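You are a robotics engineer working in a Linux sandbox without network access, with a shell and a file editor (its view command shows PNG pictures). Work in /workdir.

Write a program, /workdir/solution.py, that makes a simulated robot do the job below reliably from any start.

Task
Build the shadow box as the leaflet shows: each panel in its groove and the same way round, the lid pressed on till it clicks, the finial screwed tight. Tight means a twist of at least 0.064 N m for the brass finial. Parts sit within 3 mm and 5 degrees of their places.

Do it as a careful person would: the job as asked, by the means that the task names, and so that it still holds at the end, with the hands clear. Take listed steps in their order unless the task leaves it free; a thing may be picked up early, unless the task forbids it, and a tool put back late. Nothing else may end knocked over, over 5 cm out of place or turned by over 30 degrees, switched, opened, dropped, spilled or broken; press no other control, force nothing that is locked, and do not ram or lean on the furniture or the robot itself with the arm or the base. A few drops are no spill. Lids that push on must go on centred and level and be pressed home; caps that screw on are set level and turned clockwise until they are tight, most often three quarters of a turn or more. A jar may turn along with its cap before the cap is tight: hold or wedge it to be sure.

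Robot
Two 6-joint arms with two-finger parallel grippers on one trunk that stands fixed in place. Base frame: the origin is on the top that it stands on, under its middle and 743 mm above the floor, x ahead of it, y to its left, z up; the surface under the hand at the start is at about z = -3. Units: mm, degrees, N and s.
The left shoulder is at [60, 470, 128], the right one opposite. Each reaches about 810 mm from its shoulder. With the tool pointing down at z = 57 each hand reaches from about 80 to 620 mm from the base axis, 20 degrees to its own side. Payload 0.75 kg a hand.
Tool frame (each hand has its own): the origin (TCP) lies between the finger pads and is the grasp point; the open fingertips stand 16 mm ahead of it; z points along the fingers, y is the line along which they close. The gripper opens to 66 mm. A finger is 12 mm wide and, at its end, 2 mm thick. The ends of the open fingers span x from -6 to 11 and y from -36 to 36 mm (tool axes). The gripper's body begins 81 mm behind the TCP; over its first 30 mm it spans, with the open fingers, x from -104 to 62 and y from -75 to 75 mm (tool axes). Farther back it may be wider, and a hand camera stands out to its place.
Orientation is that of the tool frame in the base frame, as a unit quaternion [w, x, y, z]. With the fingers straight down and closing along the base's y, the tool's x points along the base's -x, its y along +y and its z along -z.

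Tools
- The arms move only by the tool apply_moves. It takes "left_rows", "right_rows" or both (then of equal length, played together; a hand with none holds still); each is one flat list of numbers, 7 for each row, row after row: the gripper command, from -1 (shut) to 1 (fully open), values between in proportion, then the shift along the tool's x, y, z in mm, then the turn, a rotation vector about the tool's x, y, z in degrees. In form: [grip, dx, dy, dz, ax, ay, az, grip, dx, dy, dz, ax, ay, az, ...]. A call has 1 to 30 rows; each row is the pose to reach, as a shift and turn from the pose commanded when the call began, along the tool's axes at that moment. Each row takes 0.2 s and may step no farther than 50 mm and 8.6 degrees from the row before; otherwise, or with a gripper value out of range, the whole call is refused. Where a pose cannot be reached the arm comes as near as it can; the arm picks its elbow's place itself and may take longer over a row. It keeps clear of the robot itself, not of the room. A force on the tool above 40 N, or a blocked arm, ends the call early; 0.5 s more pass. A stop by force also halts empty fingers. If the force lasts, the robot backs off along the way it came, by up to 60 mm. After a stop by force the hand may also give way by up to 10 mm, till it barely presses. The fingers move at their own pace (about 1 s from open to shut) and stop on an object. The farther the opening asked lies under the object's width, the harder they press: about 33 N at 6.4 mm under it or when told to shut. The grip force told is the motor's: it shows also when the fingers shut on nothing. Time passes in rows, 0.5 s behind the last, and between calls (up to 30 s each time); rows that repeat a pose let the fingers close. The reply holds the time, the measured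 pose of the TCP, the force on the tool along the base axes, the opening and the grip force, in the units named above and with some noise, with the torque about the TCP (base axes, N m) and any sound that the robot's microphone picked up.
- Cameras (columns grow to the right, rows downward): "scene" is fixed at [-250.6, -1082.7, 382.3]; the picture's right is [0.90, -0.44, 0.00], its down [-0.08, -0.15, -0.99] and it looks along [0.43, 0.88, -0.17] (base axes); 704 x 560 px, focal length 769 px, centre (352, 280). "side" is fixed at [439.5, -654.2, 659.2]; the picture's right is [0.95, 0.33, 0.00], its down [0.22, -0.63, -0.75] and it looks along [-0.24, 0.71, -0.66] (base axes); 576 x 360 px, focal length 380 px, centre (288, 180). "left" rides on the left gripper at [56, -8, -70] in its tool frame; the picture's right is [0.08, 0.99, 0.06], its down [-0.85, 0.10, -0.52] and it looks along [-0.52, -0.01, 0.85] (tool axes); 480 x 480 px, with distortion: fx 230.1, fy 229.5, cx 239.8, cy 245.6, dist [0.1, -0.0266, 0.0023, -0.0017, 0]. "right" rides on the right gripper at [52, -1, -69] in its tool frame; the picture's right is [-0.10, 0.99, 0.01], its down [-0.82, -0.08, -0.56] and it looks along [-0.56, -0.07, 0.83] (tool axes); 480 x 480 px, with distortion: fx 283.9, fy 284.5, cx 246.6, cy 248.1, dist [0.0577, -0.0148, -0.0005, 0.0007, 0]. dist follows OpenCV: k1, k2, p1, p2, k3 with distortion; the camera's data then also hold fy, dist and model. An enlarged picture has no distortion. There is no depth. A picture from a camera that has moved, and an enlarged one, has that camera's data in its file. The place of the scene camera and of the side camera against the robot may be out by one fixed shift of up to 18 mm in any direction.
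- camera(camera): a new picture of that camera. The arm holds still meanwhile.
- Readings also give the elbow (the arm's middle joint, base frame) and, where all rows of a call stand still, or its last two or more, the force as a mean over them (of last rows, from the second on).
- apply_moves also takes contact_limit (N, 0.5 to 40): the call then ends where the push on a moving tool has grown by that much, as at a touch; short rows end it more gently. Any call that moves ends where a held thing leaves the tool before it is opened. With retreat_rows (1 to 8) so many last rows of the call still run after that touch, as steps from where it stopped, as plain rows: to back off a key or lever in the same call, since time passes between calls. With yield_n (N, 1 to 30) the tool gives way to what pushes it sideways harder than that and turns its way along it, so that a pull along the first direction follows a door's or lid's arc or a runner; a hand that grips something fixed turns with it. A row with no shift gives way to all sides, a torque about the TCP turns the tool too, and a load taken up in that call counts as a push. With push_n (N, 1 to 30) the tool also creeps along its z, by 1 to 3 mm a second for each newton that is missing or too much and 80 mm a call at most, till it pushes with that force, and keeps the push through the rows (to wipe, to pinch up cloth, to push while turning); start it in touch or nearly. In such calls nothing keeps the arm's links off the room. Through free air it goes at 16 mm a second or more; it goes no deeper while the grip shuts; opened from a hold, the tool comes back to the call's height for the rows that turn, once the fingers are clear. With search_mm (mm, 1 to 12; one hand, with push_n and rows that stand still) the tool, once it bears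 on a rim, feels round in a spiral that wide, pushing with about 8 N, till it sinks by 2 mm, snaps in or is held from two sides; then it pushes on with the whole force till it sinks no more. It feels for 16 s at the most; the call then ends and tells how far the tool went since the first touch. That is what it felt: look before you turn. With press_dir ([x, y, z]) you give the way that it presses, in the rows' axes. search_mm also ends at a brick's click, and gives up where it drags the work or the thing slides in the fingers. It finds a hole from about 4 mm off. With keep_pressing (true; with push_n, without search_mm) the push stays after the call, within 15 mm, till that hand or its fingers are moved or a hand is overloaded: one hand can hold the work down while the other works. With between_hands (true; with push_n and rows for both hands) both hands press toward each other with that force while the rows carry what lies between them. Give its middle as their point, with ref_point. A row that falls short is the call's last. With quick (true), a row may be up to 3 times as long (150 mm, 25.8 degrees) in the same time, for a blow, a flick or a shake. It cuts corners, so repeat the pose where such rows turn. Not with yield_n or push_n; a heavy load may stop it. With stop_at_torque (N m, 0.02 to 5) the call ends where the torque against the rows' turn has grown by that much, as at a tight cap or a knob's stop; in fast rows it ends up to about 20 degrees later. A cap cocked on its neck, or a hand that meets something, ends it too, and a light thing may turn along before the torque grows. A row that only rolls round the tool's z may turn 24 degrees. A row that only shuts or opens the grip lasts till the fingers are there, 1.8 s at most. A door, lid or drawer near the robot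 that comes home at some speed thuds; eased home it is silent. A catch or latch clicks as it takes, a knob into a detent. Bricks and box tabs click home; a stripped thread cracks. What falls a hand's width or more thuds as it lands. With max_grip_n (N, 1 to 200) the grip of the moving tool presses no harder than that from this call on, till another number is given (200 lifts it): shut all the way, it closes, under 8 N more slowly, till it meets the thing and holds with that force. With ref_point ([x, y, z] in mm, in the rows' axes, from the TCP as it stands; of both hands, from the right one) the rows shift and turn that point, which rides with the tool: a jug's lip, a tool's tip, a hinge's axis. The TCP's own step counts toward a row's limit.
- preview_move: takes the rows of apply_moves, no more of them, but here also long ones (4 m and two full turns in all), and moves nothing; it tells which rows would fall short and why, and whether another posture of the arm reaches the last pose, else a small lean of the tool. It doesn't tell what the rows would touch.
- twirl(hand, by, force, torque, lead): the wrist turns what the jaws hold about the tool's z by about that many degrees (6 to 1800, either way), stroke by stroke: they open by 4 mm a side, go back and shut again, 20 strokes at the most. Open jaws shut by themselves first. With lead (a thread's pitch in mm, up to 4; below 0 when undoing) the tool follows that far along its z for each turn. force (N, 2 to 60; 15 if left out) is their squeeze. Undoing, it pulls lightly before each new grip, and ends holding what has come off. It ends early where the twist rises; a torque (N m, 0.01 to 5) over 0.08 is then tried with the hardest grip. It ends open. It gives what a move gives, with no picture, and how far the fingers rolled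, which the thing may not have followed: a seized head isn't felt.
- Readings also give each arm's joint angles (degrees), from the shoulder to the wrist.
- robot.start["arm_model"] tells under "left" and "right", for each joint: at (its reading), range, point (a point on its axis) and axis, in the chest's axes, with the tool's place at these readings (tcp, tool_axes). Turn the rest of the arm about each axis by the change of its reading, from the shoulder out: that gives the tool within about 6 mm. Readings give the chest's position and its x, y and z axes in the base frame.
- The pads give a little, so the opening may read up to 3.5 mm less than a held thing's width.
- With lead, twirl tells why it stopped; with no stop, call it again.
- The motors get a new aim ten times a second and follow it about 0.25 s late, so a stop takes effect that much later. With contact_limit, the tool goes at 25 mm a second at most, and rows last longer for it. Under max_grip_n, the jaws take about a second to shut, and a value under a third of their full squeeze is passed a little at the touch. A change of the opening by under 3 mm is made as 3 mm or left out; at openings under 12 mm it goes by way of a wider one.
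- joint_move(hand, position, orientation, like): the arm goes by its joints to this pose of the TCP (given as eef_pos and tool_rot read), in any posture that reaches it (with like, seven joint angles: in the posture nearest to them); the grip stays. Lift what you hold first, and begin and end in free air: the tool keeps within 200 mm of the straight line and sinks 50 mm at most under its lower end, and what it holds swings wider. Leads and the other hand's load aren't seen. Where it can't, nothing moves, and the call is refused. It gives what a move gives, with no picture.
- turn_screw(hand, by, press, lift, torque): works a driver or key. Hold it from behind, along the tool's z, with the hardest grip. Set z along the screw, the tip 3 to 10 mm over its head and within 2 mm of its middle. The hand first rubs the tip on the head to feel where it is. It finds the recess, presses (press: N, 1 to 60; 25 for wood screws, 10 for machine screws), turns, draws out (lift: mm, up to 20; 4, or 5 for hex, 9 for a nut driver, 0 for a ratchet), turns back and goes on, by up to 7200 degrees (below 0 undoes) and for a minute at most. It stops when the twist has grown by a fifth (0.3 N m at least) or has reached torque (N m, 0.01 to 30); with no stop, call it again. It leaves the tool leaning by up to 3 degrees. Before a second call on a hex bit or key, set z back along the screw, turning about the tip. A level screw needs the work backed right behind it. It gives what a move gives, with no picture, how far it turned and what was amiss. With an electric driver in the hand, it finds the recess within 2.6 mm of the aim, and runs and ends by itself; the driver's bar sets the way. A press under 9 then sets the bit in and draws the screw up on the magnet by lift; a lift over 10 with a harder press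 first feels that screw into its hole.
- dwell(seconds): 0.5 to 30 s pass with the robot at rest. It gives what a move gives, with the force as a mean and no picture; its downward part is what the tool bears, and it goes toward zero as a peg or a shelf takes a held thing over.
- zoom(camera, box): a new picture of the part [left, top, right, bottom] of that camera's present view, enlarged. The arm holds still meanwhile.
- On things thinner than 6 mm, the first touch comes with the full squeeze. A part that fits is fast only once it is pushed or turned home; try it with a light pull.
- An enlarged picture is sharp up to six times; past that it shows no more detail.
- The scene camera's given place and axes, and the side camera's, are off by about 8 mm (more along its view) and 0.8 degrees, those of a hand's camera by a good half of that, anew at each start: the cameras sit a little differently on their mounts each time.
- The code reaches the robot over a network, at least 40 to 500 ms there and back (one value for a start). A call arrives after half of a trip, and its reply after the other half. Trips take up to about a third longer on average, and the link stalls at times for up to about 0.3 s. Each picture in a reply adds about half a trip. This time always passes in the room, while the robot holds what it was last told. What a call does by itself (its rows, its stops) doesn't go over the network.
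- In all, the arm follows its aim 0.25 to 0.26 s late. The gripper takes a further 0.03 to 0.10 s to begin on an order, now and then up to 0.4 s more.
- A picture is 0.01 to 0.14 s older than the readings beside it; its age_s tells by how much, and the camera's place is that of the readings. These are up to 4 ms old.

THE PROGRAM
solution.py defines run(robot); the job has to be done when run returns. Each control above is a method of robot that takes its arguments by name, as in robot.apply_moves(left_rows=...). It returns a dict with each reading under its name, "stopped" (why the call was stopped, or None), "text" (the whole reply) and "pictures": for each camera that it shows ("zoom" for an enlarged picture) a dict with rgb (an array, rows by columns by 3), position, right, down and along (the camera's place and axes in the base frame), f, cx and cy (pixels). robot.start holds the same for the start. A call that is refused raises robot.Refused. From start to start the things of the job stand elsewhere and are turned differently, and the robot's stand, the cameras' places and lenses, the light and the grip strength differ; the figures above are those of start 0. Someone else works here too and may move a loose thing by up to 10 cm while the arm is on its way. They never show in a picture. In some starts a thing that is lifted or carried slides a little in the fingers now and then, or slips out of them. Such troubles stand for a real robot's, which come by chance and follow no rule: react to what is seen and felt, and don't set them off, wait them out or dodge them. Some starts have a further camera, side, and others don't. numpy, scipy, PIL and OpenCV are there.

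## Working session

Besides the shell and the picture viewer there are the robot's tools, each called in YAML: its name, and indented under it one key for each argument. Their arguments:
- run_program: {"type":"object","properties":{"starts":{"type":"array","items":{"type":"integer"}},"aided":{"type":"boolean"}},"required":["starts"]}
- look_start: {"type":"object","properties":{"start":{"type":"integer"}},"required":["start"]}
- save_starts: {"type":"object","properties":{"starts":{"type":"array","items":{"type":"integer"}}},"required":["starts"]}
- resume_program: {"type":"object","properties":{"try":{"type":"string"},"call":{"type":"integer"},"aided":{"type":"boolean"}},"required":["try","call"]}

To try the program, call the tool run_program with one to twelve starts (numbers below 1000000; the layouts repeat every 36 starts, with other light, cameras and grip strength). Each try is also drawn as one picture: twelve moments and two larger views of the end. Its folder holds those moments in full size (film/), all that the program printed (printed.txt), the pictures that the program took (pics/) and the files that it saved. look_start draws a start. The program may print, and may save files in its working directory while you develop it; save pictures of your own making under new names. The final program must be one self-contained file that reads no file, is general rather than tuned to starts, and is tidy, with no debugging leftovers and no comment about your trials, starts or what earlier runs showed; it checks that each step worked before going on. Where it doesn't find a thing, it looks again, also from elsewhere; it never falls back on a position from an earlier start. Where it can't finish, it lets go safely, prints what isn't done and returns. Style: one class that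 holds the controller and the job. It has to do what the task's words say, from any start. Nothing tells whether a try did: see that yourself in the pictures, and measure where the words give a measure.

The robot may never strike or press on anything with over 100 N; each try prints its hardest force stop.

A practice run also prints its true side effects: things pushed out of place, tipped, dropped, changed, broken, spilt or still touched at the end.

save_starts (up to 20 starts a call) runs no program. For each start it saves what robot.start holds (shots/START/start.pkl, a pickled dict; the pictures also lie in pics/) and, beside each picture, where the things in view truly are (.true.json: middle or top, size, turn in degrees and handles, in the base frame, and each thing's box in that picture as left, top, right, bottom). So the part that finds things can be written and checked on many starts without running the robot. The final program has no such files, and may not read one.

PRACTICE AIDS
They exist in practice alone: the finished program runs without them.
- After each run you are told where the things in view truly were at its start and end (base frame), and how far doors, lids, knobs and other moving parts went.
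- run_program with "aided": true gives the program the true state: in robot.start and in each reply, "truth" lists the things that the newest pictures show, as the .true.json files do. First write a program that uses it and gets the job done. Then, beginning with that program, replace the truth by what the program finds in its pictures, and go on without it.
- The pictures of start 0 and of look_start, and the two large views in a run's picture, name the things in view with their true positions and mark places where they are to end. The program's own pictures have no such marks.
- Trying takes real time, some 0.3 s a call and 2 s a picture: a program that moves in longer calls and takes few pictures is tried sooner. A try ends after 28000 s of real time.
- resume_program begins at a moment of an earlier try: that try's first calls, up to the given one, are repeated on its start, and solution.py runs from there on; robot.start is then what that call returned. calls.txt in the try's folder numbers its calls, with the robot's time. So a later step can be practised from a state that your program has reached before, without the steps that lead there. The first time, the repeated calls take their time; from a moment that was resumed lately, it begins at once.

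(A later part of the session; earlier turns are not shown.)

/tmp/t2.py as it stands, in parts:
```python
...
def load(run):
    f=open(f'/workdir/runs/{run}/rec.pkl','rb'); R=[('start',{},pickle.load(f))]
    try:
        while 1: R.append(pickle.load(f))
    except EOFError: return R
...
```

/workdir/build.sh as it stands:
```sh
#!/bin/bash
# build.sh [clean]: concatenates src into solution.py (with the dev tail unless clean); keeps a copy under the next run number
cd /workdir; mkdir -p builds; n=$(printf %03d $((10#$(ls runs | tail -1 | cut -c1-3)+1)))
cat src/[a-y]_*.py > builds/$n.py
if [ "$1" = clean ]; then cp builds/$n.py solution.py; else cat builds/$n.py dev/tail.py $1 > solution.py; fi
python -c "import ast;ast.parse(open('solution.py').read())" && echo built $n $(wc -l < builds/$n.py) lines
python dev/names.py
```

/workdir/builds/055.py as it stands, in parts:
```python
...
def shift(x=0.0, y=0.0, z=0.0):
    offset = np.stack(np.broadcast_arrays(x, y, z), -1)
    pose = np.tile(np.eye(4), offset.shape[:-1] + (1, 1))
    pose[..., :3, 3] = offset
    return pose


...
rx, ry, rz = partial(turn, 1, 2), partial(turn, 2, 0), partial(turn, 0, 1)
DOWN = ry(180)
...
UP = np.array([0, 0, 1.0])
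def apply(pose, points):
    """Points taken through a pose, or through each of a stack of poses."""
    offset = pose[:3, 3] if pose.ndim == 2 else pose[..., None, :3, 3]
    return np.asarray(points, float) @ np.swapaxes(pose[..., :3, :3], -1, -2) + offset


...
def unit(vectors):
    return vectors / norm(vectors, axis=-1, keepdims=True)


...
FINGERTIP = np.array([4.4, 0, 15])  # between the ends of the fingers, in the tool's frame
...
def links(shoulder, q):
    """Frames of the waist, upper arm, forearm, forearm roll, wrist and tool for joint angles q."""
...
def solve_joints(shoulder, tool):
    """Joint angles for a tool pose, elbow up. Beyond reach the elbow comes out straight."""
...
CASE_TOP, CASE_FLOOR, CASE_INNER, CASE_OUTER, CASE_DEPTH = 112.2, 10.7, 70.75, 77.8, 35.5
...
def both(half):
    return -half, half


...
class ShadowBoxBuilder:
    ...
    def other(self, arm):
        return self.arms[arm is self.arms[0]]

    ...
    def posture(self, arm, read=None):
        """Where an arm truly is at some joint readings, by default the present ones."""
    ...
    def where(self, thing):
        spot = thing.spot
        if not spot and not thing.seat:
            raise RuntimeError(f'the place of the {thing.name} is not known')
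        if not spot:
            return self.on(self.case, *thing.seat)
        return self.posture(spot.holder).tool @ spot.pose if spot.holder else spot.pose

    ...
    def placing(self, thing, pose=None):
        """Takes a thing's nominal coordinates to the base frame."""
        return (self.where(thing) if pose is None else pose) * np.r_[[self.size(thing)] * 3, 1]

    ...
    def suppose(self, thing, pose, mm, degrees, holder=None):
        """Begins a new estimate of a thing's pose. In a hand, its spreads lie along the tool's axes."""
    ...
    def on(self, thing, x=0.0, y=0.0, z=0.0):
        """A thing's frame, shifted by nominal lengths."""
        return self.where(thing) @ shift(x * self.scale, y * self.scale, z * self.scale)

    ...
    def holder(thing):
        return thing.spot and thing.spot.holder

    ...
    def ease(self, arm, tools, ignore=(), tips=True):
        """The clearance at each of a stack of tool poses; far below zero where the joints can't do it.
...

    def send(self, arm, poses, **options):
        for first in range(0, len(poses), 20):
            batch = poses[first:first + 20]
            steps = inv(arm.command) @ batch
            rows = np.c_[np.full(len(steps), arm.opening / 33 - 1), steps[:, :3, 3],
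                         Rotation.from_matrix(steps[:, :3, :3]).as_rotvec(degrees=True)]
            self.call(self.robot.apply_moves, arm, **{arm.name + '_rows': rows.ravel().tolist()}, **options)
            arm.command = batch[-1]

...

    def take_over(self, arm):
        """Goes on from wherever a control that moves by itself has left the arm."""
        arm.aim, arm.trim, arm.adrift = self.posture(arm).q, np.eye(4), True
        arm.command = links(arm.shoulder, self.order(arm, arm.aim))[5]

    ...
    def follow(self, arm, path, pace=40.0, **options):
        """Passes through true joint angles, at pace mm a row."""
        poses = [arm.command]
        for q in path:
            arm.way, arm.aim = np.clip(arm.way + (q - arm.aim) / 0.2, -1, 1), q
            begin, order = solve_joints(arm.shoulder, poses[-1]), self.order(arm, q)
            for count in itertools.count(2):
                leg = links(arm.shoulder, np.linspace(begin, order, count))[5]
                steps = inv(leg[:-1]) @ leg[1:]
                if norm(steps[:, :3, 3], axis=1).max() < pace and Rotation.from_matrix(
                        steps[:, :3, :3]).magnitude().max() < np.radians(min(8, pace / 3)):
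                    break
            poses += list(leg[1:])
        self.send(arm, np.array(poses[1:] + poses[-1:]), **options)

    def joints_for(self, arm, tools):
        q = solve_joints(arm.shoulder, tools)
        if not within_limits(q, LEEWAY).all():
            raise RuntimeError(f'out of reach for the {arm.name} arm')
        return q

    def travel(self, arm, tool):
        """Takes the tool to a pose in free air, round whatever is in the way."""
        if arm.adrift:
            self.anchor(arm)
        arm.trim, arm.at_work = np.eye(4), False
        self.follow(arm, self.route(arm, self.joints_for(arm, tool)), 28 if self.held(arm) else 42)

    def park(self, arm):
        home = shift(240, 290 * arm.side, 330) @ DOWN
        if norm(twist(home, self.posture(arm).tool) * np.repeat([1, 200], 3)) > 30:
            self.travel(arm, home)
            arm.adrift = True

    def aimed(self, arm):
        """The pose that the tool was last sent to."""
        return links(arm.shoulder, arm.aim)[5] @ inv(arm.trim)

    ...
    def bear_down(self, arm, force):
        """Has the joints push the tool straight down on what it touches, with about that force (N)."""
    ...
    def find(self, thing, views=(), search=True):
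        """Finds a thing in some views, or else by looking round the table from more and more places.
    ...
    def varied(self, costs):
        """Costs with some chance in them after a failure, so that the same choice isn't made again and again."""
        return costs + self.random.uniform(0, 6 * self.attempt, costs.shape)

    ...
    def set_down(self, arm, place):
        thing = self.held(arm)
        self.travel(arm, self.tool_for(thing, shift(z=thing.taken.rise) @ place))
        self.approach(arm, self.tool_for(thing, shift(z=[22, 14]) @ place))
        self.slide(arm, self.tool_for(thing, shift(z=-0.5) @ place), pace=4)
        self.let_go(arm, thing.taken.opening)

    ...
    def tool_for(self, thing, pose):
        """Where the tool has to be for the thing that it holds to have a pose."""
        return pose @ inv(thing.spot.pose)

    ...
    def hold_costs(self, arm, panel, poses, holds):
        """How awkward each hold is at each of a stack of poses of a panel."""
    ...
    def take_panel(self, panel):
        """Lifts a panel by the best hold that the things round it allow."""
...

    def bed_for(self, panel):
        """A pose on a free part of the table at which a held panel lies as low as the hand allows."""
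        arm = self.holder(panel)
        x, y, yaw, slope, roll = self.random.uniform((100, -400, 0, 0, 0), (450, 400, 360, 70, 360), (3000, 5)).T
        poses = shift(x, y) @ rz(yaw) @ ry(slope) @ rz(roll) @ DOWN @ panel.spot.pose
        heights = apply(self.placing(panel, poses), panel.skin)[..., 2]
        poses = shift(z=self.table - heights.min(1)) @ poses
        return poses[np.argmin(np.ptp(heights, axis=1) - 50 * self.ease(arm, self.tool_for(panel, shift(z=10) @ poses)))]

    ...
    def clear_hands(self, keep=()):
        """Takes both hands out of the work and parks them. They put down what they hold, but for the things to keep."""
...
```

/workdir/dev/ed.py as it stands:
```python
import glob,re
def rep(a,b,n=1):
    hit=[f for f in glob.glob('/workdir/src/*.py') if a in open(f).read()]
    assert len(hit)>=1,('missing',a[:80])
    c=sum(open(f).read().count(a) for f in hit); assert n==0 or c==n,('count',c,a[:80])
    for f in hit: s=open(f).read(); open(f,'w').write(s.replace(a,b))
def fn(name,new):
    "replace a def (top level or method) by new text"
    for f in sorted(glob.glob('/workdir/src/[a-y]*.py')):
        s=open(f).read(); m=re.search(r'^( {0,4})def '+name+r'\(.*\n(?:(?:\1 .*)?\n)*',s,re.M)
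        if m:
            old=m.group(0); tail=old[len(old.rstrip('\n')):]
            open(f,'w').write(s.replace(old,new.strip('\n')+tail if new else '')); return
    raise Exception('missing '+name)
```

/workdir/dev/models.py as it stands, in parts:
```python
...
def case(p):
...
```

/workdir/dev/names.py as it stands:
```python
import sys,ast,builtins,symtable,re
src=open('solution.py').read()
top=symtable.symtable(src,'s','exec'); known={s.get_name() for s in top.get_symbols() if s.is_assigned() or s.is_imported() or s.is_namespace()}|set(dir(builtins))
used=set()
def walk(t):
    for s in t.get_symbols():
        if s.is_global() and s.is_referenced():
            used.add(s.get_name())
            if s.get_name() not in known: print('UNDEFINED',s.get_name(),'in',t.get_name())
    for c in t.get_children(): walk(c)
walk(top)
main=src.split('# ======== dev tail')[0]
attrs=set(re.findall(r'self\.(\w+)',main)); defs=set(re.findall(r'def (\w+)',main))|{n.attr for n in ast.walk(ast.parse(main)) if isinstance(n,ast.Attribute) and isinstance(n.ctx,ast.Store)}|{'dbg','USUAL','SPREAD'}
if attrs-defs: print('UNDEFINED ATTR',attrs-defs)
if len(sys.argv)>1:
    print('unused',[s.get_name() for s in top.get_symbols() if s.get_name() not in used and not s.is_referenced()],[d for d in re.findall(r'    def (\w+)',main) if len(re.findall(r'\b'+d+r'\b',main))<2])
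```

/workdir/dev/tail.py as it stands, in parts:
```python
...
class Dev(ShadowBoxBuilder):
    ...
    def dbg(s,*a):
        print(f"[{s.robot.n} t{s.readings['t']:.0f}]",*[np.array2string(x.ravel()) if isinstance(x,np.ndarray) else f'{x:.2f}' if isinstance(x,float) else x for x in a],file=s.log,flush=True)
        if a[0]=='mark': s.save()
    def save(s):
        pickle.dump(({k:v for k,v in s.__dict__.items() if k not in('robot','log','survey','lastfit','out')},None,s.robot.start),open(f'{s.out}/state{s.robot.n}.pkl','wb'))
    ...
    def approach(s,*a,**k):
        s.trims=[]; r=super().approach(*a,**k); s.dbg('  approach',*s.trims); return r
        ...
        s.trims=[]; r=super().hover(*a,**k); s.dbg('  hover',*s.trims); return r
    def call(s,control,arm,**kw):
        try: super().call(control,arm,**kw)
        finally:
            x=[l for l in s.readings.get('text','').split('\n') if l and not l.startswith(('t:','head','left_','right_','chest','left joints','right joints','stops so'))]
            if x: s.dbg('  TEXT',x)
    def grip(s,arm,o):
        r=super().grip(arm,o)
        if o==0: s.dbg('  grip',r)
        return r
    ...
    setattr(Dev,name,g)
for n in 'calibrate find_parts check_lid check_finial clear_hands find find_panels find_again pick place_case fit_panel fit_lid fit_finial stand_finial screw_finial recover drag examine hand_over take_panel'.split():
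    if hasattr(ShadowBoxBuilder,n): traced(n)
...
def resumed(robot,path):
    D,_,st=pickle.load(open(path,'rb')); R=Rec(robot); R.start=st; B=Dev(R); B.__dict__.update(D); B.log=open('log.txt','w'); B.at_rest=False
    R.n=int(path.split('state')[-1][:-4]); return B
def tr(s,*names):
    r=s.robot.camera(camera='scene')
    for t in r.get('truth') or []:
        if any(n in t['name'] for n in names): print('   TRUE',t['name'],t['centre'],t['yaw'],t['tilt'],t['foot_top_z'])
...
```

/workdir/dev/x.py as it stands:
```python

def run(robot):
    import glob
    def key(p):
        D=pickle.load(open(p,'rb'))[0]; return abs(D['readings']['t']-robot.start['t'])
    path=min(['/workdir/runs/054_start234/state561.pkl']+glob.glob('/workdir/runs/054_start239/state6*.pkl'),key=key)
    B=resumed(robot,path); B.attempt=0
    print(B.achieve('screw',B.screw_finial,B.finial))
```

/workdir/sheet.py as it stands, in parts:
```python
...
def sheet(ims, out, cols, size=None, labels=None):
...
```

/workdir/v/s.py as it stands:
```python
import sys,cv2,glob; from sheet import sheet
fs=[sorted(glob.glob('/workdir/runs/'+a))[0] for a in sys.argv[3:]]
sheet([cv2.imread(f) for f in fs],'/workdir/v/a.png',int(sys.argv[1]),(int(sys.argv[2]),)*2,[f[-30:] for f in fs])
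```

resume_program:
  try: "054_start234"
  call: 561

```text
start 234: the program ran to its end; ended at 1601 s after 137 calls; force stops 0; side effects: none; picture: runs/055_start234/film.png
truly, at the start (base frame, mm): grooved case middle [258.0, 19.0, 57.0], turned -124.0 degrees; sky panel middle [216.0, 286.0, 54.0], turned -78.0 degrees; hills panel middle [266.0, 296.0, 54.0], turned 102.0 degrees; village panel middle [316.0, 307.0, 54.0], turned 102.0 degrees; forest panel middle [317.0, -253.0, 54.0], turned 82.0 degrees; stag panel middle [277.0, -248.0, 54.0], turned 82.0 degrees; clear pane middle [355.0, -259.0, 54.0], turned -98.0 degrees; gabled lid middle [173.0, -220.0, 42.0], turned 39.0 degrees; brass finial middle [94.0, 340.0, 9.0], turned 67.0 degrees; shadow box leaflet middle [530.0, -3.0, 132.0], turned -78.0 degrees; panel board middle [272.0, -247.0, 7.0], turned -98.0 degrees; slotted board middle [241.0, 291.0, 7.0], turned -78.0 degrees
truly, at the end (base frame, mm): grooved case middle [198.0, 1.0, 57.0], turned 0.0 degrees; sky panel middle [199.0, 29.0, 64.0], turned 0.0 degrees; hills panel middle [198.0, 18.0, 64.0], turned 0.0 degrees; village panel middle [198.0, 6.0, 64.0], turned 0.0 degrees; forest panel middle [198.0, -5.0, 64.0], turned 0.0 degrees; stag panel middle [198.0, -16.0, 64.0], turned 0.0 degrees; clear pane middle [199.0, -27.0, 64.0], turned 0.0 degrees; gabled lid middle [198.0, 1.0, 136.0], turned 1.0 degrees; brass finial middle [198.0, 1.0, 170.0], turned 125.0 degrees; panel board middle [268.0, -248.0, 7.0], turned -98.0 degrees; shadow box leaflet middle [530.0, -3.0, 132.0], turned -78.0 degrees; slotted board middle [240.0, 292.0, 7.0], turned -78.0 degrees
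True
```

```bash
cd /workdir && grep -v "see\|grip" runs/055_start234/log.txt | tail -22 | cut -c1-150
```

```text
[596 t1379]   hover [-0.  -0.4 -0.6 -0.2]
[599 t1388] rolled 0.09 [-0.3  0.   5.3] [199.4  -0.3 176.3]
[602 t1395] rolled 0.08 [-0.3 -2.  13.7] [197.7  -1.2 175.9]
[603 t1399] rolled 0.03 [-1.4  2.7 11.6] [197.6   0.7 175.3]
[612 t1419]   hover [ 0.4 -0.1 -0.7 -0.1]
[616 t1430] rolled 0.03 [-1.2  1.2  9.2] [198.3  -0.1 175.4]
[617 t1434] rolled 0.03 [-1.2  1.3  7.4] [198.5  -0.1 175. ]
[619 t1440] rolled 0.08 [ 0.5 -3.6 13.5] [198.5  -0.1 174.6]
[630 t1466]   hover [ 1.9 -0.6 -1.8  0.1] [-0.6  0.7  1.8  0.1] [-0.3  0.6  1.5 -0.1]
[635 t1478] rolled 0.05 [-0.6  0.8 10. ] [198.2  -0.1 178.1]
[636 t1483] rolled 0.02 [ 0.2 -1.  14.2] [198.6  -0.1 177.7]
[637 t1487] rolled 0.09 [-0.6  2.2 10.3] [198.6  -0.5 177.4]
[646 t1507]   hover [0.2 0.  0.2 0. ]
[650 t1517] rolled 0.05 [-0.9 -1.9 12.4] [198.7  -0.3 176.7]
[651 t1522] rolled 0.04 [-1.1  0.2  7. ] [198.3  -0.4 176.6]
[653 t1528] rolled 0.03 [ 0.3 -2.  13.9] [198.4  -0.  176.2]
[662 t1547]   hover [ 0.   0.   1.2 -0. ]
[666 t1556]   TEXT ['stopped in row 7 (left hand): the torque grew by the amount asked; the commanded pose is now the measured one']
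[673 t1566]   hover [ 0.1  0.3 -0.7  0.6]
[692 t1592] snug [ 0.  0. 16. 15. 19. 19. 15. 11. 16. 15. 16. 17. 12. 18. 18. 12. 11.] [-0.4 -0.5  5.1]
[695 t1597] > check_finial cpu 3 scale 1.0170
[698 t1600] seat [-0.4  0.5 -0.5]
```

```bash
cd /workdir && ls runs | tail -3 && wc -l src/*.py | tail -1 && sed -n 110,355p src/d_estimate.py
```

```text
054_start238
054_start239
055_start234
  2053 total
        spot = thing.spot
        if not spot and not thing.seat:
            raise RuntimeError(f'the place of the {thing.name} is not known')
        if not spot:
            return self.on(self.case, *thing.seat)
        return self.posture(spot.holder).tool @ spot.pose if spot.holder else spot.pose

    def known(self, but=()):
        """The things whose places are known."""
        return [t for t in self.things if (t.spot or t.seat and self.case.spot) and not any(t is other for other in but)]

    def placing(self, thing, pose=None):
        """Takes a thing's nominal coordinates to the base frame."""
        return (self.where(thing) if pose is None else pose) * np.r_[[self.size(thing)] * 3, 1]

    def middle(self, thing):
        return apply(self.placing(thing), thing.middle)

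    def suppose(self, thing, pose, mm, degrees, holder=None):
        """Begins a new estimate of a thing's pose. In a hand, its spreads lie along the tool's axes."""
        spread = np.r_[np.ones(3) * mm, np.radians(np.ones(3) * degrees)]
        level = thing.flat and not holder
        if level:
            pose = shift(*pose[:2, 3], self.table) @ rz(heading(pose))
            spread[2:5] = 0.1, 0.001, 0.001
        if holder:
            pose = inv(self.posture(holder).tool) @ pose
        thing.spot = Record(pose=pose, supposed=pose, spread=spread, holder=holder, level=level,
                            scaled=thing.scaled, index=None)

    def lose(self, thing):
        """Gives up a thing's estimate, and notes where to look for it first."""
        if thing.spot:
            thing.last, thing.spot = [np.r_[self.middle(thing)[:2], 30]] * 2, None

    def expectation(self, arm, read, spot):
        """A spot's pose, the camera's pose, and how the one moves against the other with the unknowns."""
        watching = self.posture(arm, read)
        postures, parent = [(arm, watching, -1)], np.eye(4)
        if spot.holder:
            postures.append((spot.holder, self.posture(spot.holder, read), 1))
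            parent = postures[1][1].tool
        pose, eye, tool_axes = parent @ spot.pose, watching.camera[:3, 3], watching.tool[:3, :3]
        jacobian = np.zeros((6, len(self.unknowns) + 6))
        for limb, posture, sign in postures:
            turns = sign * np.radians(swing(*joint_axes(posture.frames), pose[:3, 3]))
            jacobian[:, limb.errors][:, :8] += np.c_[turns, (turns * posture.torques)[:, 3:5]]
        jacobian[:3, arm.errors][:, 8:11] = -tool_axes
        jacobian[:, arm.errors][:, 11:] = -swing(tool_axes.T, eye, pose[:3, 3])
        jacobian[:3, 0] = spot.scaled * (eye - pose[:3, 3]) / self.scale
        jacobian[:3, -6:-3] = jacobian[3:, -3:] = parent[:3, :3]
        return pose, watching.camera, jacobian

    def uncertainty(self, spot):
        """The covariance of the unknowns and of one spot."""
        count = len(self.unknowns)
        if spot.index is None:
            return block_diag(self.covariance[:count, :count], np.diag(spot.spread ** 2))
        index = np.r_[:count, spot.index]
        return self.covariance[np.ix_(index, index)]

    def adjust(self, rounds=2):
        """Least squares over all sightings, for the unknowns and the poses of all spots."""
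        count = len(self.unknowns)
        for _ in range(rounds):
            weights = np.concatenate([self.SPREAD] + [spot.spread for spot in self.spots]) ** -2.0
            normal = np.diag(weights)
            pull = weights * np.concatenate([self.USUAL - self.unknowns] + [twist(s.supposed, s.pose) for s in self.spots])
            for spot in self.spots:
                if spot.level:
                    z = spot.index.start + 2
                    pull[z] = weights[z] * (self.table - spot.pose[2, 3])
                    pull[1] -= pull[z]
                    normal[1, 1] += weights[z]
                    normal[1, z] = normal[z, 1] = -weights[z]
            for sighting in self.sightings:
                pose, camera, jacobian = self.expectation(sighting.arm, sighting.read, sighting.spot)
                index, seen = np.r_[:count, sighting.spot.index], sighting.seen.copy()
                seen[:3, 3] *= self.scale if sighting.spot.scaled else 1
                miss = twist(camera @ seen, pose) + sighting.rest
                sighting.misfit = miss @ sighting.weight @ miss
                weight = sighting.weight / (1 + sighting.settled * sighting.misfit / 30)
                sighting.settled = True
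                normal[np.ix_(index, index)] += jacobian.T @ weight @ jacobian
                pull[index] += jacobian.T @ weight @ miss
            self.covariance = inv(normal)
            step = self.covariance @ pull
            self.unknowns += step[:count]
            for spot in self.spots:
                spot.pose = nudge(spot.pose, step[spot.index])

    # ------------------------------------------------------------------------------------ seeing

    def make_view(self, arm, picture):
        return Record(arm=arm, read=self.read_joints(), pose=self.posture(arm).camera, f=picture['f'],
                      centre=np.array([picture['cx'], picture['cy']]) - 0.5, features=colour_features(picture['rgb']),
                      white=colour_features(np.full((1, 1, 3), 255)).max(),
                      openings={name: round(self.readings[name + '_opening']) for name in SIDES})

    @staticmethod
    def balance(view):
        """Takes the table's colour out of a view, at the view's own exposure."""
        view.features -= view.arm.tone
        sample = view.features[::6, ::6].reshape(-1, 3)
        grey = sample[(norm(sample[:, 1:], axis=1) < 0.06) & (sample[:, 0] > -0.7), 0]
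        exposure = np.median(np.r_[grey, np.zeros(100)])
        view.features[..., 0] -= exposure
        view.white -= view.arm.tone[0] + exposure
        return view

    def placed(self, view):
        """A view, with its camera's pose by the present estimate."""
        view.pose = self.posture(view.arm, view.read).camera
        return view

    def screens(self, view, thing):
        """All that might hide a thing in a view."""
        hands = [(finger_shape(view.openings[arm.name]) + HAND_BODY * (arm is not view.arm),
                  self.posture(arm, view.read).tool) for arm in self.arms]
        return hands + [(t.rough, self.placing(t)) for t in self.known([thing])]

    def fit(self, view, thing, turned=np.eye(4), tries=8):
        """The best fit of a thing in a view, within what is known of its pose."""
        expected, view.pose, jacobian = self.expectation(view.arm, view.read, thing.spot)
        covariance = jacobian @ self.uncertainty(thing.spot) @ jacobian.T + np.diag([0.3] * 3 + [2e-5] * 3)
        expected, others, size = expected @ turned, self.screens(view, thing), self.size(thing)
        distance = norm(apply(expected, thing.middle) - view.pose[:3, 3])
        doubt = np.sqrt(np.linalg.eigvalsh(view.pose[:3, :2].T @ covariance[:3, :3] @ view.pose[:3, :2])[-1]) / distance
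        coarse = shrink(view, int(np.clip(view.f * min(doubt / 3, thing.radius / distance / 50), 1, 4)))
        maps, best = paint_maps(coarse, thing.rough), None
        for attempt in range(tries):
            pose = nudge(expected, (attempt > 1) * self.random.multivariate_normal(np.zeros(6), covariance))
            if attempt:
                pixel = project(coarse, apply(pose, thing.middle))[0]
                step = best_shift(coarse, maps, thing.rough, self.placing(thing, pose),
                                  int(np.clip(3 * doubt * coarse.f, 2, 100)), others)[1]
                axis = np.cross(*unit(sight_lines(coarse, np.array([pixel, pixel + step]))))
                pose = nudge(view.pose, np.r_[0, 0, 0, axis]) @ inv(view.pose) @ pose
            if doubt * view.f > 6:
                pose = fit_edges(coarse, thing.rough, size, pose, expected, covariance, others, (9, 7, 6, 5, 4, 3, 2)).pose
            fit = fit_edges(view, thing.solids, size, pose, expected, covariance, others, (4, 3, 2, 1.5, 1, 1))
            fit.support -= twist(fit.pose, expected) @ np.linalg.solve(covariance, twist(fit.pose, expected))
            if best is None or fit.support > best.support:
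                best = fit
            if best.share > 0.8 or not best.count:
                break
        return best

    def see(self, view, thing):
        """Fits a thing in a view and, if enough of its edges are there, takes that into the estimate."""
        fit = self.fit(view, thing)
        if fit.share < thing.least:
            return False
        if thing.spot.index is None:
            thing.spot.index = slice(len(self.covariance), len(self.covariance) + 6)
            self.spots.append(thing.spot)
        seen = inv(view.pose) @ fit.pose
        seen[:3, 3] /= self.size(thing)
        line = fit.pose[:3, 3] - view.pose[:3, 3]
        slack = np.c_[np.diag([0.15] * 3 + [0.15 / thing.radius] * 3), np.r_[line * 0.15 / thing.radius, 0, 0, 0],
                      0.0008 * swing(np.eye(3), 0, line)]
        self.sightings.append(Record(arm=view.arm, read=view.read, spot=thing.spot, seen=seen, rest=fit.rest,
                                     weight=inv(2 * fit.scatter + slack @ slack.T), settled=False))
        self.adjust()
        return True

    def candidates(self, thing, views, attitudes, allowed):
        """The likeliest poses at which a thing's colours show in some views, wherever allowed(x, y) holds."""
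        voted, mapped = [], []
        for view in map(self.placed, views):
            coarse = shrink(view, max(1, round(view.f * thing.radius / view.pose[2, 3] / 70)))
            maps = paint_maps(coarse, thing.rough)
            mapped.append((coarse, maps))
            pixels = np.c_[tuple(grid(*[np.arange(16, len(coarse.features), 32)] * 2))]
            pixels = pixels[ndimage.maximum_filter(maps[thing.rough[0].paint], 32)[tuple(pixels.T[::-1])] > 0.5]
            for attitude, pixel in itertools.product(shift(z=self.table) @ attitudes, pixels):
                pose = self.drop_onto(coarse, pixel, thing, attitude)
                if allowed(*pose[:2, 3]):
                    vote, step = best_shift(coarse, maps, thing.rough, self.placing(thing, pose), 20)
                    voted.append((vote, self.drop_onto(coarse, pixel + step, thing, attitude)))
        poses, lever = [], np.repeat([1, thing.radius], 3)
        for _, pose in sorted(voted, key=lambda entry: -entry[0]):
            if len(poses) < 60 and all(norm(twist(pose, old) * lever) > 4 + 0.1 * thing.radius for old in poses):
                poses.append(pose)
        votes = [[best_shift(*entry, thing.rough, self.placing(thing, pose), 6)[0] for entry in mapped] for pose in poses]
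        best = np.argsort([-sum(row) for row in votes])[:int(6 + 400 / thing.radius)]
        return [(poses[i], views[np.argmax(votes[i])]) for i in best]

    def locate(self, thing, views, candidates, credible=lambda pose, fits: True):
        """Seeks a thing in some views, beginning from candidates (a pose and a view). Tells whether it was found."""
        scored = []
        for pose, view in candidates:
            self.suppose(thing, pose, 4 + 0.07 * thing.radius, (5, 5, 6 + 150 / thing.radius))
            fit = self.fit(view, thing, tries=4)
            self.suppose(thing, fit.pose, 3, 2)
            if fit.share > 0.45 and all(norm(twist(fit.pose, old) * np.repeat([1, 50], 3)) > 3 for _, old in scored):
                for change in np.eye(4), *thing.mistakable:
                    fits = [self.fit(v, thing, change, 3) for v in views]
                    scored.append((credible(fit.pose, fits) * sum(f.support for f in fits), fit.pose @ change))
        support, pose = max(scored + [(0, None)], key=lambda entry: entry[0])
        if support > 40 + 0.4 * thing.radius:
            self.suppose(thing, pose, 3, 3)
            best, *others = sorted(views, key=lambda v: -self.fit(v, thing, tries=2).support)
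            if self.see(best, thing):
                thing.spot.spread[:2] *= 10
                self.adjust()
                for view in others:
                    self.see(view, thing)
                return True
        thing.spot = None
        return False

    def drop_onto(self, view, pixel, thing, attitude):
        """A pose, slid level till the thing's middle shows at a pixel."""
        middle, eye = apply(self.placing(thing, attitude), thing.middle), view.pose[:3, 3]
        line = sight_lines(view, pixel[None])[0]
        return shift(*(eye + line * (middle[2] - eye[2]) / min(line[2], -1e-3) - middle)[:2]) @ attitude

    def sort_panels(self, views):
        """Tells which slot each panel stands in. views has some for each board."""
        panels, scores = self.panels, {}
        for panel in panels:
            self.lose(panel)
        for number, (board, seen_in) in enumerate(zip(self.boards, views)):
            for y, panel, yaw in itertools.product(set(np.ravel(SLOT_ROWS)), panels, (0, 180)):
                self.suppose_in_slot(panel, (board, y, yaw), 0.3, 0.2)
                scores[number, y, panel.name, yaw] = sum(self.fit(view, panel, tries=1).support for view in seen_in)
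                panel.spot = None
        choices = []
        for rows in itertools.product(SLOT_ROWS, repeat=2):
            slots = [(number, y) for number, row in enumerate(rows) for y in row]
            table = np.array([[[scores[(*slot, p.name, yaw)] for yaw in (0, 180)] for slot in slots] for p in panels])
            pairs = list(zip(*linear_sum_assignment(-table.max(2))))
            choices.append((sum(table[pair].max() for pair in pairs),
                            [(self.boards[slots[j][0]], slots[j][1], 180 * table[i, j].argmax()) for i, j in pairs]))
        for panel, slot in zip(panels, max(choices, key=lambda choice: choice[0])[1]):
            self.suppose_in_slot(panel, slot)

    def suppose_in_slot(self, panel, slot, mm=1.5, degrees=1.0):
        board, y, yaw = panel.slot = slot
        self.suppose(panel, self.on(board, 0, y, PANEL_TOP_IN_SLOT) @ rz(yaw), mm, degrees)

    def on(self, thing, x=0.0, y=0.0, z=0.0):
        """A thing's frame, shifted by nominal lengths."""
        return self.where(thing) @ shift(x * self.scale, y * self.scale, z * self.scale)
```

```bash
cd /workdir && rm -rf src_055 && cp -r src src_055 && cat > v/e.py <<'E'
from ed import *
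fn('call','''    def call(self, control, *arms, **arguments):
        """Runs a control that moves arms, and raises if it was stopped or fell short."""
        self.readings, self.at_rest = control(**arguments), False
        lines = self.readings['text'].splitlines()
        self.clicks += sum(line.startswith('heard') and ('snap' in line or 'click' in line) for line in lines)
        trouble = self.readings['stopped'] or next((line for line in lines if 'out of reach' in line), None)
        if trouble:
            for arm in arms:
                self.take_over(arm)
            raise RuntimeError(trouble)

    @staticmethod
    def rows(arm, poses):
        steps = inv(arm.command) @ poses
        rows = np.c_[np.full(len(steps), arm.opening / 33 - 1), steps[:, :3, 3],
                     Rotation.from_matrix(steps[:, :3, :3]).as_rotvec(degrees=True)]
        return {arm.name + '_rows': rows.ravel().tolist()}
''')
fn('send','''    def send(self, arm, poses, **options):
        for batch in np.split(poses, range(20, len(poses), 20)):
            self.call(self.robot.apply_moves, arm, **self.rows(arm, batch), **options)
            arm.command = batch[-1]
''')
rep('''    def take_over(self, arm):''','''    def aim_at(self, arm, q):
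        """Notes an arm's next aim and which way each joint turns for it, and gives the joint command."""
        arm.way, arm.aim = np.clip(arm.way + (q - arm.aim) / 0.2, -1, 1), q
        return self.order(arm, q)

    def take_over(self, arm):''')
rep('''            arm.way, arm.aim = np.clip(arm.way + (q - arm.aim) / 0.2, -1, 1), q
            begin, order = solve_joints(arm.shoulder, poses[-1]), self.order(arm, q)
''','''            begin, order = solve_joints(arm.shoulder, poses[-1]), self.aim_at(arm, q)
''')
rep('''    @staticmethod
    def trim(arm, step, ahead):''','''    def slide_both(self, *steps):
        """Moves both hands in time, each through its own stack of up to 30 motions in the base frame."""
        paths = [self.joints_for(arm, motions @ self.aimed(arm) @ arm.trim) for arm, motions in zip(self.arms, steps)]
        rows = {}
        for arm, path in zip(self.arms, paths):
            poses = links(arm.shoulder, np.array([self.aim_at(arm, q) for q in path]))[5]
            rows.update(self.rows(arm, poses))
            arm.command = poses[-1]
        self.call(self.robot.apply_moves, *self.arms, **rows)

    @staticmethod
    def trim(arm, step, ahead):''')
rep('''    def bed_for(self, panel):''','''    def clamps(self, panel, poses):
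        """Ways to press a lying panel's opposite edges with shut fingers: their costs at each pose, and both tools."""
        holds = self.holds(0, 0, (50, 60), 0, 6)
        left, right = np.nonzero(holds.rim[:, :3, 2] @ holds.rim[:, :3, 2].T < -0.5)
        costs = [self.hold_costs(arm, panel, shift(z=8) @ poses, holds) for arm in self.arms]
        leftward = (poses[:, None] @ holds.rim[left])[..., 1, 2]
        return (np.maximum(costs[0][:, left], costs[1][:, right]) - 20 * leftward + 1e3 * (leftward < 0),
                holds.first[np.c_[left, right]])

    def hoist(self, panel):
        """Lifts a lying panel between the fingertips of both hands, and lays it across a corner of the case."""
        costs, pairs = self.clamps(panel, self.where(panel)[None])
        tools, middle = self.where(panel) @ pairs[self.varied(costs).argmin()], self.middle(panel)
        outward = unit((apply(tools, FINGERTIP)[:, 0] - middle) * [1, 1, 0])
        for arm, tool, out in zip(self.arms, tools, outward):
            self.grip(arm, 0)
            self.travel(arm, shift(*6 * out + 60 * UP) @ tool)
            self.approach(arm, shift(*6 * out) @ shift(z=[30, 15, 6, 1]) @ tool, 15)
            self.bear_down(arm, 4)
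        shares = np.linspace(0, 1, 25)
        self.dbg('down', *[np.array(self.readings[arm.name + '_wrist_force']) for arm in self.arms])
        self.slide_both(*[shift(*np.outer(-15 * out, shares)) for out in outward])
        self.dbg('pressed', *[np.array(self.readings[arm.name + '_wrist_force']) for arm in self.arms])
        goal = min([self.on(self.case, x, 10, CASE_TOP + 4)[:3, 3] for x in both(45)], key=lambda p: norm(p - middle))
        way, yaw = goal - middle, np.degrees(np.arctan2(*outward[0, :2]))
        for motions in (shift(z=shares * (way[2] + 20)),
                        shift(*(middle + np.outer(shares, way)).T[:2]) @ rz(shares * yaw) @ shift(*-middle[:2]),
                        shift(z=-20 * shares)):
            self.slide_both(motions, motions)
            self.dbg('carried', *[np.array(self.readings[arm.name + '_wrist_force']) for arm in self.arms])
        self.slide_both(*[shift(*np.outer(30 * out, shares)) for out in outward])
        self.suppose(panel, shift(*goal) @ rz(yaw) @ shift(*-middle) @ self.where(panel), 5, 5)
        self.clear_hands()
        self.find(panel)

    def bed_for(self, panel):''')
E
./py v/e.py && sed -i 's/def call(s,control,arm,\*\*kw):/def call(s,control,*arm,**kw):/; s/super().call(control,arm,\*\*kw)/super().call(control,*arm,**kw)/; s/recover drag examine/recover drag hoist examine/' dev/tail.py && grep "> fit_panel" runs/054_start233/log.txt runs/054_start238/log.txt | cut -c1-80
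cat > dev/x_flat.py <<'E'

def lay_flat(B,panel,x,y,yaw):
    "dev: takes a panel and lets it fall flat at a place"
    B.take_panel(panel); arm=B.holder(panel); B.park(B.other(arm))
    g=np.random.default_rng(1); X,Y,W,R=g.uniform((x-25,y-25,yaw-25,0),(x+25,y+25,yaw+25,2),(800,4)).T
    poses=rz(W)@ry(58)@rz(90+180*R.astype(int))@DOWN@panel.spot.pose
    m=apply(B.placing(panel,poses),panel.middle)[:,0]; h=apply(B.placing(panel,poses),panel.skin)[...,2].min(1)
    poses=shift(X-m[:,0],Y-m[:,1],B.table+3-h)@poses
    e=B.ease(arm,B.tool_for(panel,shift(z=15)@poses)); print('lay',e.max())
    B.set_down(arm,poses[e.argmax()]); B.park(arm)
E
cat dev/x_flat.py > dev/x.py; cat >> dev/x.py <<'E'
def run(robot):
    import glob,re
    n=re.findall(r'\[(\d+) t\d+\] > fit_panel sky',open('/workdir/runs/054_start233/log.txt').read())[0]
    B=resumed(robot,f'/workdir/runs/054_start233/state{n}.pkl'); B.attempt=0; p=B.panels[0]
    lay_flat(B,p,370,20,-110); B.attempt=1; B.find(p)
    for a in B.arms: B.park(a)
    tr(B,'sky'); B.save(); print(B.robot.n,B.middle(p),B.clamps(p,B.where(p)[None])[0].min())
E
./build.sh dev/x.py
```

```text
runs/054_start233/log.txt:[152 t356] > fit_panel sky panel cpu 89 scale 1.0627
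runs/054_start233/log.txt:[194 t439] > fit_panel hills panel cpu 91 scale 1.0629
runs/054_start233/log.txt:[238 t530] > fit_panel village panel cpu 95 scale 1.06
runs/054_start233/log.txt:[281 t616] > fit_panel forest panel cpu 99 scale 1.063
runs/054_start233/log.txt:[321 t689] > fit_panel stag panel cpu 102 scale 1.0635
runs/054_start233/log.txt:[363 t773] > fit_panel clear pane cpu 105 scale 1.0636
runs/054_start238/log.txt:[171 t401] > fit_panel sky panel cpu 96 scale 1.0560
runs/054_start238/log.txt:[212 t478] > fit_panel hills panel cpu 98 scale 1.0561
runs/054_start238/log.txt:[256 t564] > fit_panel village panel cpu 102 scale 1.0
runs/054_start238/log.txt:[300 t652] > fit_panel forest panel cpu 106 scale 1.05
runs/054_start238/log.txt:[342 t735] > fit_panel stag panel cpu 109 scale 1.0571
runs/054_start238/log.txt:[383 t813] > fit_panel clear pane cpu 113 scale 1.0576
built 056 2106 lines
```

resume_program:
  try: "054_start233"
  call: 152

```text
start 233: the program ran to its end; ended at 445 s after 46 calls; force stops 0; side effects: none; picture: runs/056_start233/film.png
truly, at the start (base frame, mm): grooved case middle [315.0, 24.0, 56.0], turned -106.0 degrees; sky panel middle [338.0, -230.0, 53.0], turned 80.0 degrees; hills panel middle [254.0, -216.0, 53.0], turned 80.0 degrees; village panel middle [358.0, 300.0, 53.0], turned 84.0 degrees; forest panel middle [296.0, -223.0, 53.0], turned 80.0 degrees; stag panel middle [411.0, 295.0, 53.0], turned -95.0 degrees; clear pane middle [305.0, 306.0, 53.0], turned -96.0 degrees; gabled lid middle [158.0, -249.0, 40.0], turned 97.0 degrees; brass finial middle [242.0, 369.0, 23.0], turned 16.0 degrees; slotted board middle [332.0, 303.0, 4.0], turned -96.0 degrees; panel board middle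 [249.0, -215.0, 4.0], turned -100.0 degrees; shadow box leaflet middle [565.0, 21.0, 128.0], turned -96.0 degrees
truly, at the end (base frame, mm): grooved case middle [192.0, 3.0, 56.0], turned 180.0 degrees; sky panel middle [367.0, 38.0, -3.0], turned -2.0 degrees; hills panel middle [254.0, -216.0, 53.0], turned 80.0 degrees; village panel middle [358.0, 300.0, 53.0], turned 84.0 degrees; forest panel middle [296.0, -223.0, 53.0], turned 80.0 degrees; stag panel middle [411.0, 295.0, 53.0], turned -95.0 degrees; clear pane middle [305.0, 306.0, 53.0], turned -96.0 degrees; gabled lid middle [157.0, -249.0, 40.0], turned 97.0 degrees; brass finial middle [242.0, 369.0, 23.0], turned 16.0 degrees; panel board middle [249.0, -215.0, 4.0], turned -100.0 degrees; slotted board middle [332.0, 303.0, 4.0], turned -96.0 degrees
lay 9.75783057018225
198 [367.   37.6  -4.7] 86.12883662028507
```

```bash
cd /workdir && tail -8 runs/056_start233/log.txt | cut -c1-150; ./py v/s.py 1 600 056_start233/film/$(ls runs/056_start233/film | tail -1)
```

```text
[163 t376]   approach [-0.3 -0.   0.7 -0.3] [0.1 0.3 2.2 0.3] [-1.1 -0.3 -0.7  0.1] [-0.2  0.6  1.4  0.1]
[164 t378]   grip 2.20
[170 t394]   approach [ 0.3 -3.4  2.4  0.1] [-0.5 -0.8 -0.4  0.3]
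[174 t403] > find sky panel cpu 1 scale 1.0627
[195 t434]   see 188 l sky panel 0.98 245 [ 0.7  0.7 -0.5 -0.1  0.   0.1] misfit 0.00
[195 t434]   see 195 l sky panel 0.99 231 [-0.4 -0.5 -0.1  0.1  0.  -0. ] misfit 2.32
[195 t434]   see 192 l sky panel 0.99 201 [-0.2 -0.2 -0.   0.  -0.   0. ] misfit 1.71
[195 t434] located [367.   37.6  -4.7] 90.07 true None None
```

View /workdir/v/a.png

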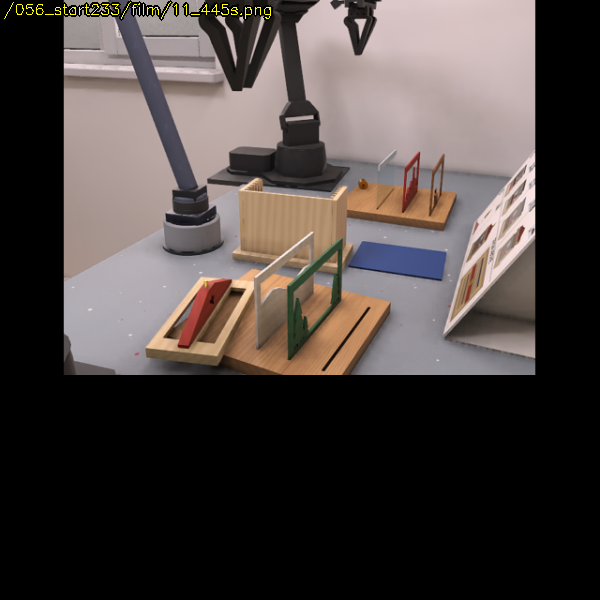

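```bash
cd /workdir && cat > dev/x.py <<'E'

def run(robot):
    B=resumed(robot,'/workdir/runs/056_start233/state198.pkl'); B.attempt=1; p=B.panels[0]
    f=B.slide_both
    def g(*a):
        f(*a); print(*[apply(B.posture(x).tool,FINGERTIP) for x in B.arms]); r=B.robot.camera(camera='left')
        for t in r.get('truth') or []:
            if 'sky' in t['name']: print('   TRUE',t['centre'],t['yaw'],t['tilt'])
    B.slide_both=g
    try: B.hoist(p)
    except RuntimeError as e: print('ERR',e)
    B.save()
E
./build.sh dev/x.py
```

```text
built 057 2106 lines
```

resume_program:
  try: "056_start233"
  call: 198
  aided: true

```text
start 233: the program crashed; ended at 550 s after 57 calls; force stops 0; side effects: none; picture: runs/057_start233/film.png
truly, at the start (base frame, mm): grooved case middle [315.0, 24.0, 56.0], turned -106.0 degrees; sky panel middle [338.0, -230.0, 53.0], turned 80.0 degrees; hills panel middle [254.0, -216.0, 53.0], turned 80.0 degrees; village panel middle [358.0, 300.0, 53.0], turned 84.0 degrees; forest panel middle [296.0, -223.0, 53.0], turned 80.0 degrees; stag panel middle [411.0, 295.0, 53.0], turned -95.0 degrees; clear pane middle [305.0, 306.0, 53.0], turned -96.0 degrees; gabled lid middle [158.0, -249.0, 40.0], turned 97.0 degrees; brass finial middle [242.0, 369.0, 23.0], turned 16.0 degrees; slotted board middle [332.0, 303.0, 4.0], turned -96.0 degrees; panel board middle [249.0, -215.0, 4.0], turned -100.0 degrees; shadow box leaflet middle [565.0, 21.0, 128.0], turned -96.0 degrees
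truly, at the end (base frame, mm): grooved case middle [192.0, 3.0, 56.0], turned 180.0 degrees; sky panel middle [371.0, 12.0, -3.0], turned 0.0 degrees; hills panel middle [254.0, -216.0, 53.0], turned 80.0 degrees; village panel middle [358.0, 300.0, 53.0], turned 84.0 degrees; forest panel middle [296.0, -223.0, 53.0], turned 80.0 degrees; stag panel middle [411.0, 295.0, 53.0], turned -95.0 degrees; clear pane middle [305.0, 306.0, 53.0], turned -96.0 degrees; gabled lid middle [157.0, -249.0, 40.0], turned 97.0 degrees; brass finial middle [242.0, 369.0, 23.0], turned 16.0 degrees; shadow box leaflet middle [565.0, 21.0, 128.0], turned -96.0 degrees; panel board middle [249.0, -215.0, 4.0], turned -100.0 degrees; slotted board middle [332.0, 303.0, 4.0], turned -96.0 degrees
[374.8  92.3  -5.3] [371.4 -16.3  -5.3]
   TRUE [372.0, 38.0, -3.0] -1.0 90
[372.2  91.9 128.8] [370.1 -16.5 125.8]
   TRUE [369.0, 38.0, 129.0] -1.0 92
[239.7  37.8 134.4] [238.  -55.1 131.8]
   TRUE [371.0, 12.0, -3.0] 0.0 90
[238.7  36.5 117.3] [237.  -54.1 116. ]
   TRUE [371.0, 12.0, -3.0] 0.0 90
[239.1  66.3 115.6] [236.3 -83.8 113.5]
   TRUE [371.0, 12.0, -3.0] 0.0 90
Traceback (most recent call last):
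  File "solution.py", line 2204, in run
    B.save()
    ~~~~~~^^
  File "solution.py", line 2128, in save
    pickle.dump(({k:v for k,v in s.__dict__.items() if k not in('robot','log','survey','lastfit','out')},None,s.robot.start),open(f'{s.out}/state{s.robot.n}.pkl','wb'))
    ~~~~~~~~~~~^^^^^^^^^^^^^^^^^^^^^^^^^^^^^^^^^^^^^^^^^^^^^^^^^^^^^^^^^^^^^^^^^^^^^^^^^^^^^^^^^^^^^^^^^^^^^^^^^^^^^^^^^^^^^^^^^^^^^^^^^^^^^^^^^^^^^^^^^^^^^^^^^^^^^^^^^
AttributeError: Can't get local object 'run.<locals>.g'
```

```bash
cd /workdir && cat runs/057_start233/log.txt | cut -c1-170
```

```text
[198 t444] > hoist sky panel cpu 0 scale 1.0629
[199 t446]   grip 0.00
[205 t456]   approach [0.4 1.8 2.5 0.1] [0.6 0.  0.2 0. ] [ 0.6  0.1  0.4 -0.1] [ 0.8 -0.5 -0.8 -0. ]
[207 t459]   grip 0.00
[213 t469]   approach [ 1.4 -1.5  3.5  0.1] [-1.4  3.3 -2.4  0. ] [ 1.7 -2.3  0.8  0.1] [ 0.9 -1.1  0.2  0.1]
[214 t470] down [-0.4 -2.4  3.6] [ 0.4 -2.3  5.2]
[216 t476] pressed [-2.6 12.1  7.2] [ -3.9 -11.8   7.2]
[218 t482] carried [-0.3  6.6 -2.4] [-0.5 -7.4 -1.8]
[220 t488] carried [ 1.5 -3.4 -0.1] [2.9 3.2 0.3]
[222 t493] carried [ 0.3 -0.8  1.6] [-0.1  0.7  2. ]
[224 t499] > clear_hands cpu 0 scale 1.0629
[234 t514] > find sky panel cpu 0 scale 1.0629
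[255 t550]   see 248 r sky panel 0.99 165 [ 0.  0.  0. -0.  0. -0.] misfit 0.00
[255 t550]   see 255 r sky panel 0.99 151 [-0.1 -0.1 -0.2 -0.   0.2  0. ] misfit 0.44
[255 t550]   see 251 r sky panel 1.00 129 [ 0.   0.2 -0.1  0.1 -0.1 -0. ] misfit 1.24
[255 t550] located [370.9  11.4  -5.2] 89.72 true [371.0, 12.0, -3.0] 90
```

```bash
cd /workdir && cat > v/p2.py <<'E'
import sys; from rec import *; from sheet import sheet
st,R=load(sys.argv[1]); ims=[]
for i,(n,kw,o) in enumerate(R):
    if n in sys.argv[2].split(',') and len(ims)<int(sys.argv[3]):
        for k,p in o['pictures'].items(): ims.append((str(i),cv2.imdecode(p['rgb'],1)))
sheet([i[:,:,::-1] for _,i in ims],'/workdir/v/a.png',3,(480,480),[l for l,_ in ims])
E
./py v/p2.py 057_start233 camera 3; ls runs | tail -2
```

```text
056_start233
057_start233
```

View /workdir/v/a.png

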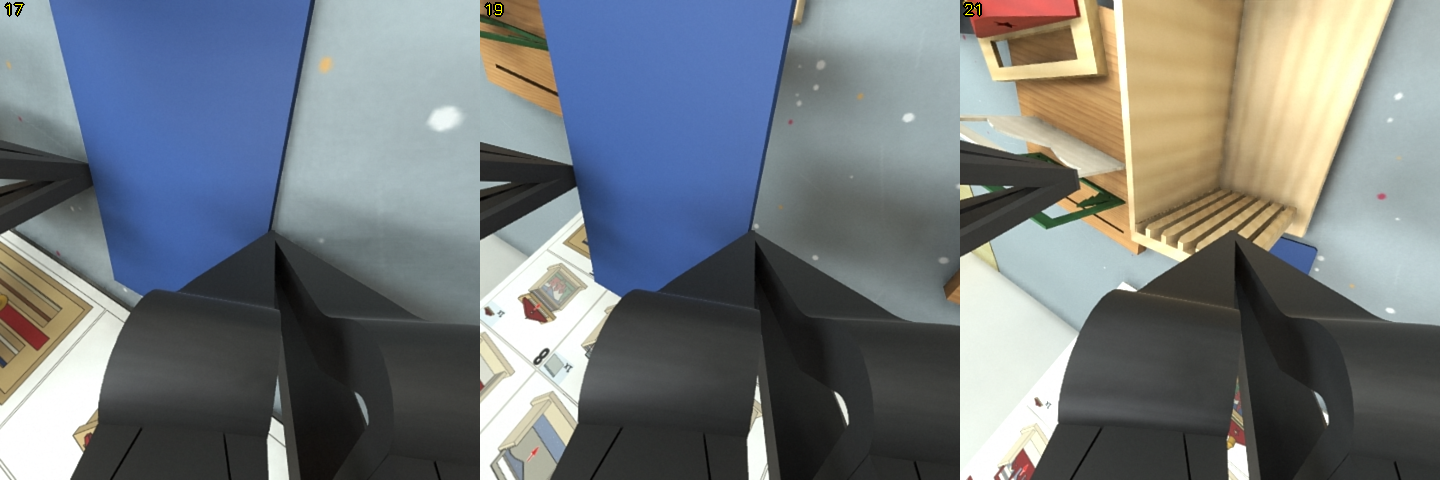

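```bash
cd /workdir && cat > v/e.py <<'E'
from ed import *
rep('''            self.grip(arm, 0)
            self.travel(arm, shift(*6 * out + 60 * UP) @ tool)
            self.approach(arm, shift(*6 * out) @ shift(z=[30, 15, 6, 1]) @ tool, 15)
''','''            self.grip(arm, 6)
            self.travel(arm, shift(*5 * out + 60 * UP) @ tool)
            self.approach(arm, shift(*5 * out) @ shift(z=[30, 15, 7, 2]) @ tool, 15)
''')
rep("np.outer(-15 * out, shares)","np.outer(-19 * out, shares)")
E
./py v/e.py; sed -i 's/^    B.save()/    del B.slide_both; B.save()/' dev/x.py; ./build.sh dev/x.py
```

```text
built 058 2106 lines
```

resume_program:
  try: "056_start233"
  call: 198
  aided: true

```text
start 233: the program ran to its end; ended at 549 s after 56 calls; force stops 0; side effects: none; picture: runs/058_start233/film.png
truly, at the start (base frame, mm): grooved case middle [315.0, 24.0, 56.0], turned -106.0 degrees; sky panel middle [338.0, -230.0, 53.0], turned 80.0 degrees; hills panel middle [254.0, -216.0, 53.0], turned 80.0 degrees; village panel middle [358.0, 300.0, 53.0], turned 84.0 degrees; forest panel middle [296.0, -223.0, 53.0], turned 80.0 degrees; stag panel middle [411.0, 295.0, 53.0], turned -95.0 degrees; clear pane middle [305.0, 306.0, 53.0], turned -96.0 degrees; gabled lid middle [158.0, -249.0, 40.0], turned 97.0 degrees; brass finial middle [242.0, 369.0, 23.0], turned 16.0 degrees; slotted board middle [332.0, 303.0, 4.0], turned -96.0 degrees; panel board middle [249.0, -215.0, 4.0], turned -100.0 degrees; shadow box leaflet middle [565.0, 21.0, 128.0], turned -96.0 degrees
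truly, at the end (base frame, mm): grooved case middle [192.0, 3.0, 56.0], turned 180.0 degrees; sky panel middle [239.0, -9.0, 119.0], turned -1.0 degrees; hills panel middle [254.0, -216.0, 53.0], turned 80.0 degrees; village panel middle [358.0, 300.0, 53.0], turned 84.0 degrees; forest panel middle [296.0, -223.0, 53.0], turned 80.0 degrees; stag panel middle [411.0, 295.0, 53.0], turned -95.0 degrees; clear pane middle [305.0, 306.0, 53.0], turned -96.0 degrees; gabled lid middle [157.0, -249.0, 40.0], turned 97.0 degrees; brass finial middle [242.0, 369.0, 23.0], turned 16.0 degrees; panel board middle [249.0, -215.0, 4.0], turned -100.0 degrees; slotted board middle [332.0, 303.0, 4.0], turned -96.0 degrees; shadow box leaflet middle [565.0, 21.0, 128.0], turned -96.0 degrees
[372.7  87.4  -3.1] [370.4 -12.5  -3. ]
   TRUE [369.0, 37.0, -3.0] -1.0 90
[370.4  87.2 131. ] [370.1 -13.1 123.3]
   TRUE [367.0, 37.0, 127.0] 0.0 94
[245.6  39.8 129.4] [245.6 -59.8 128.3]
   TRUE [242.0, -9.0, 128.0] 0.0 91
[243.5  39.7 117.5] [243.6 -57.9 117.2]
   TRUE [240.0, -9.0, 119.0] 0.0 90
[238.   61.8 114.7] [235.6 -79.3 111.5]
   TRUE [239.0, -9.0, 119.0] -1.0 90
```

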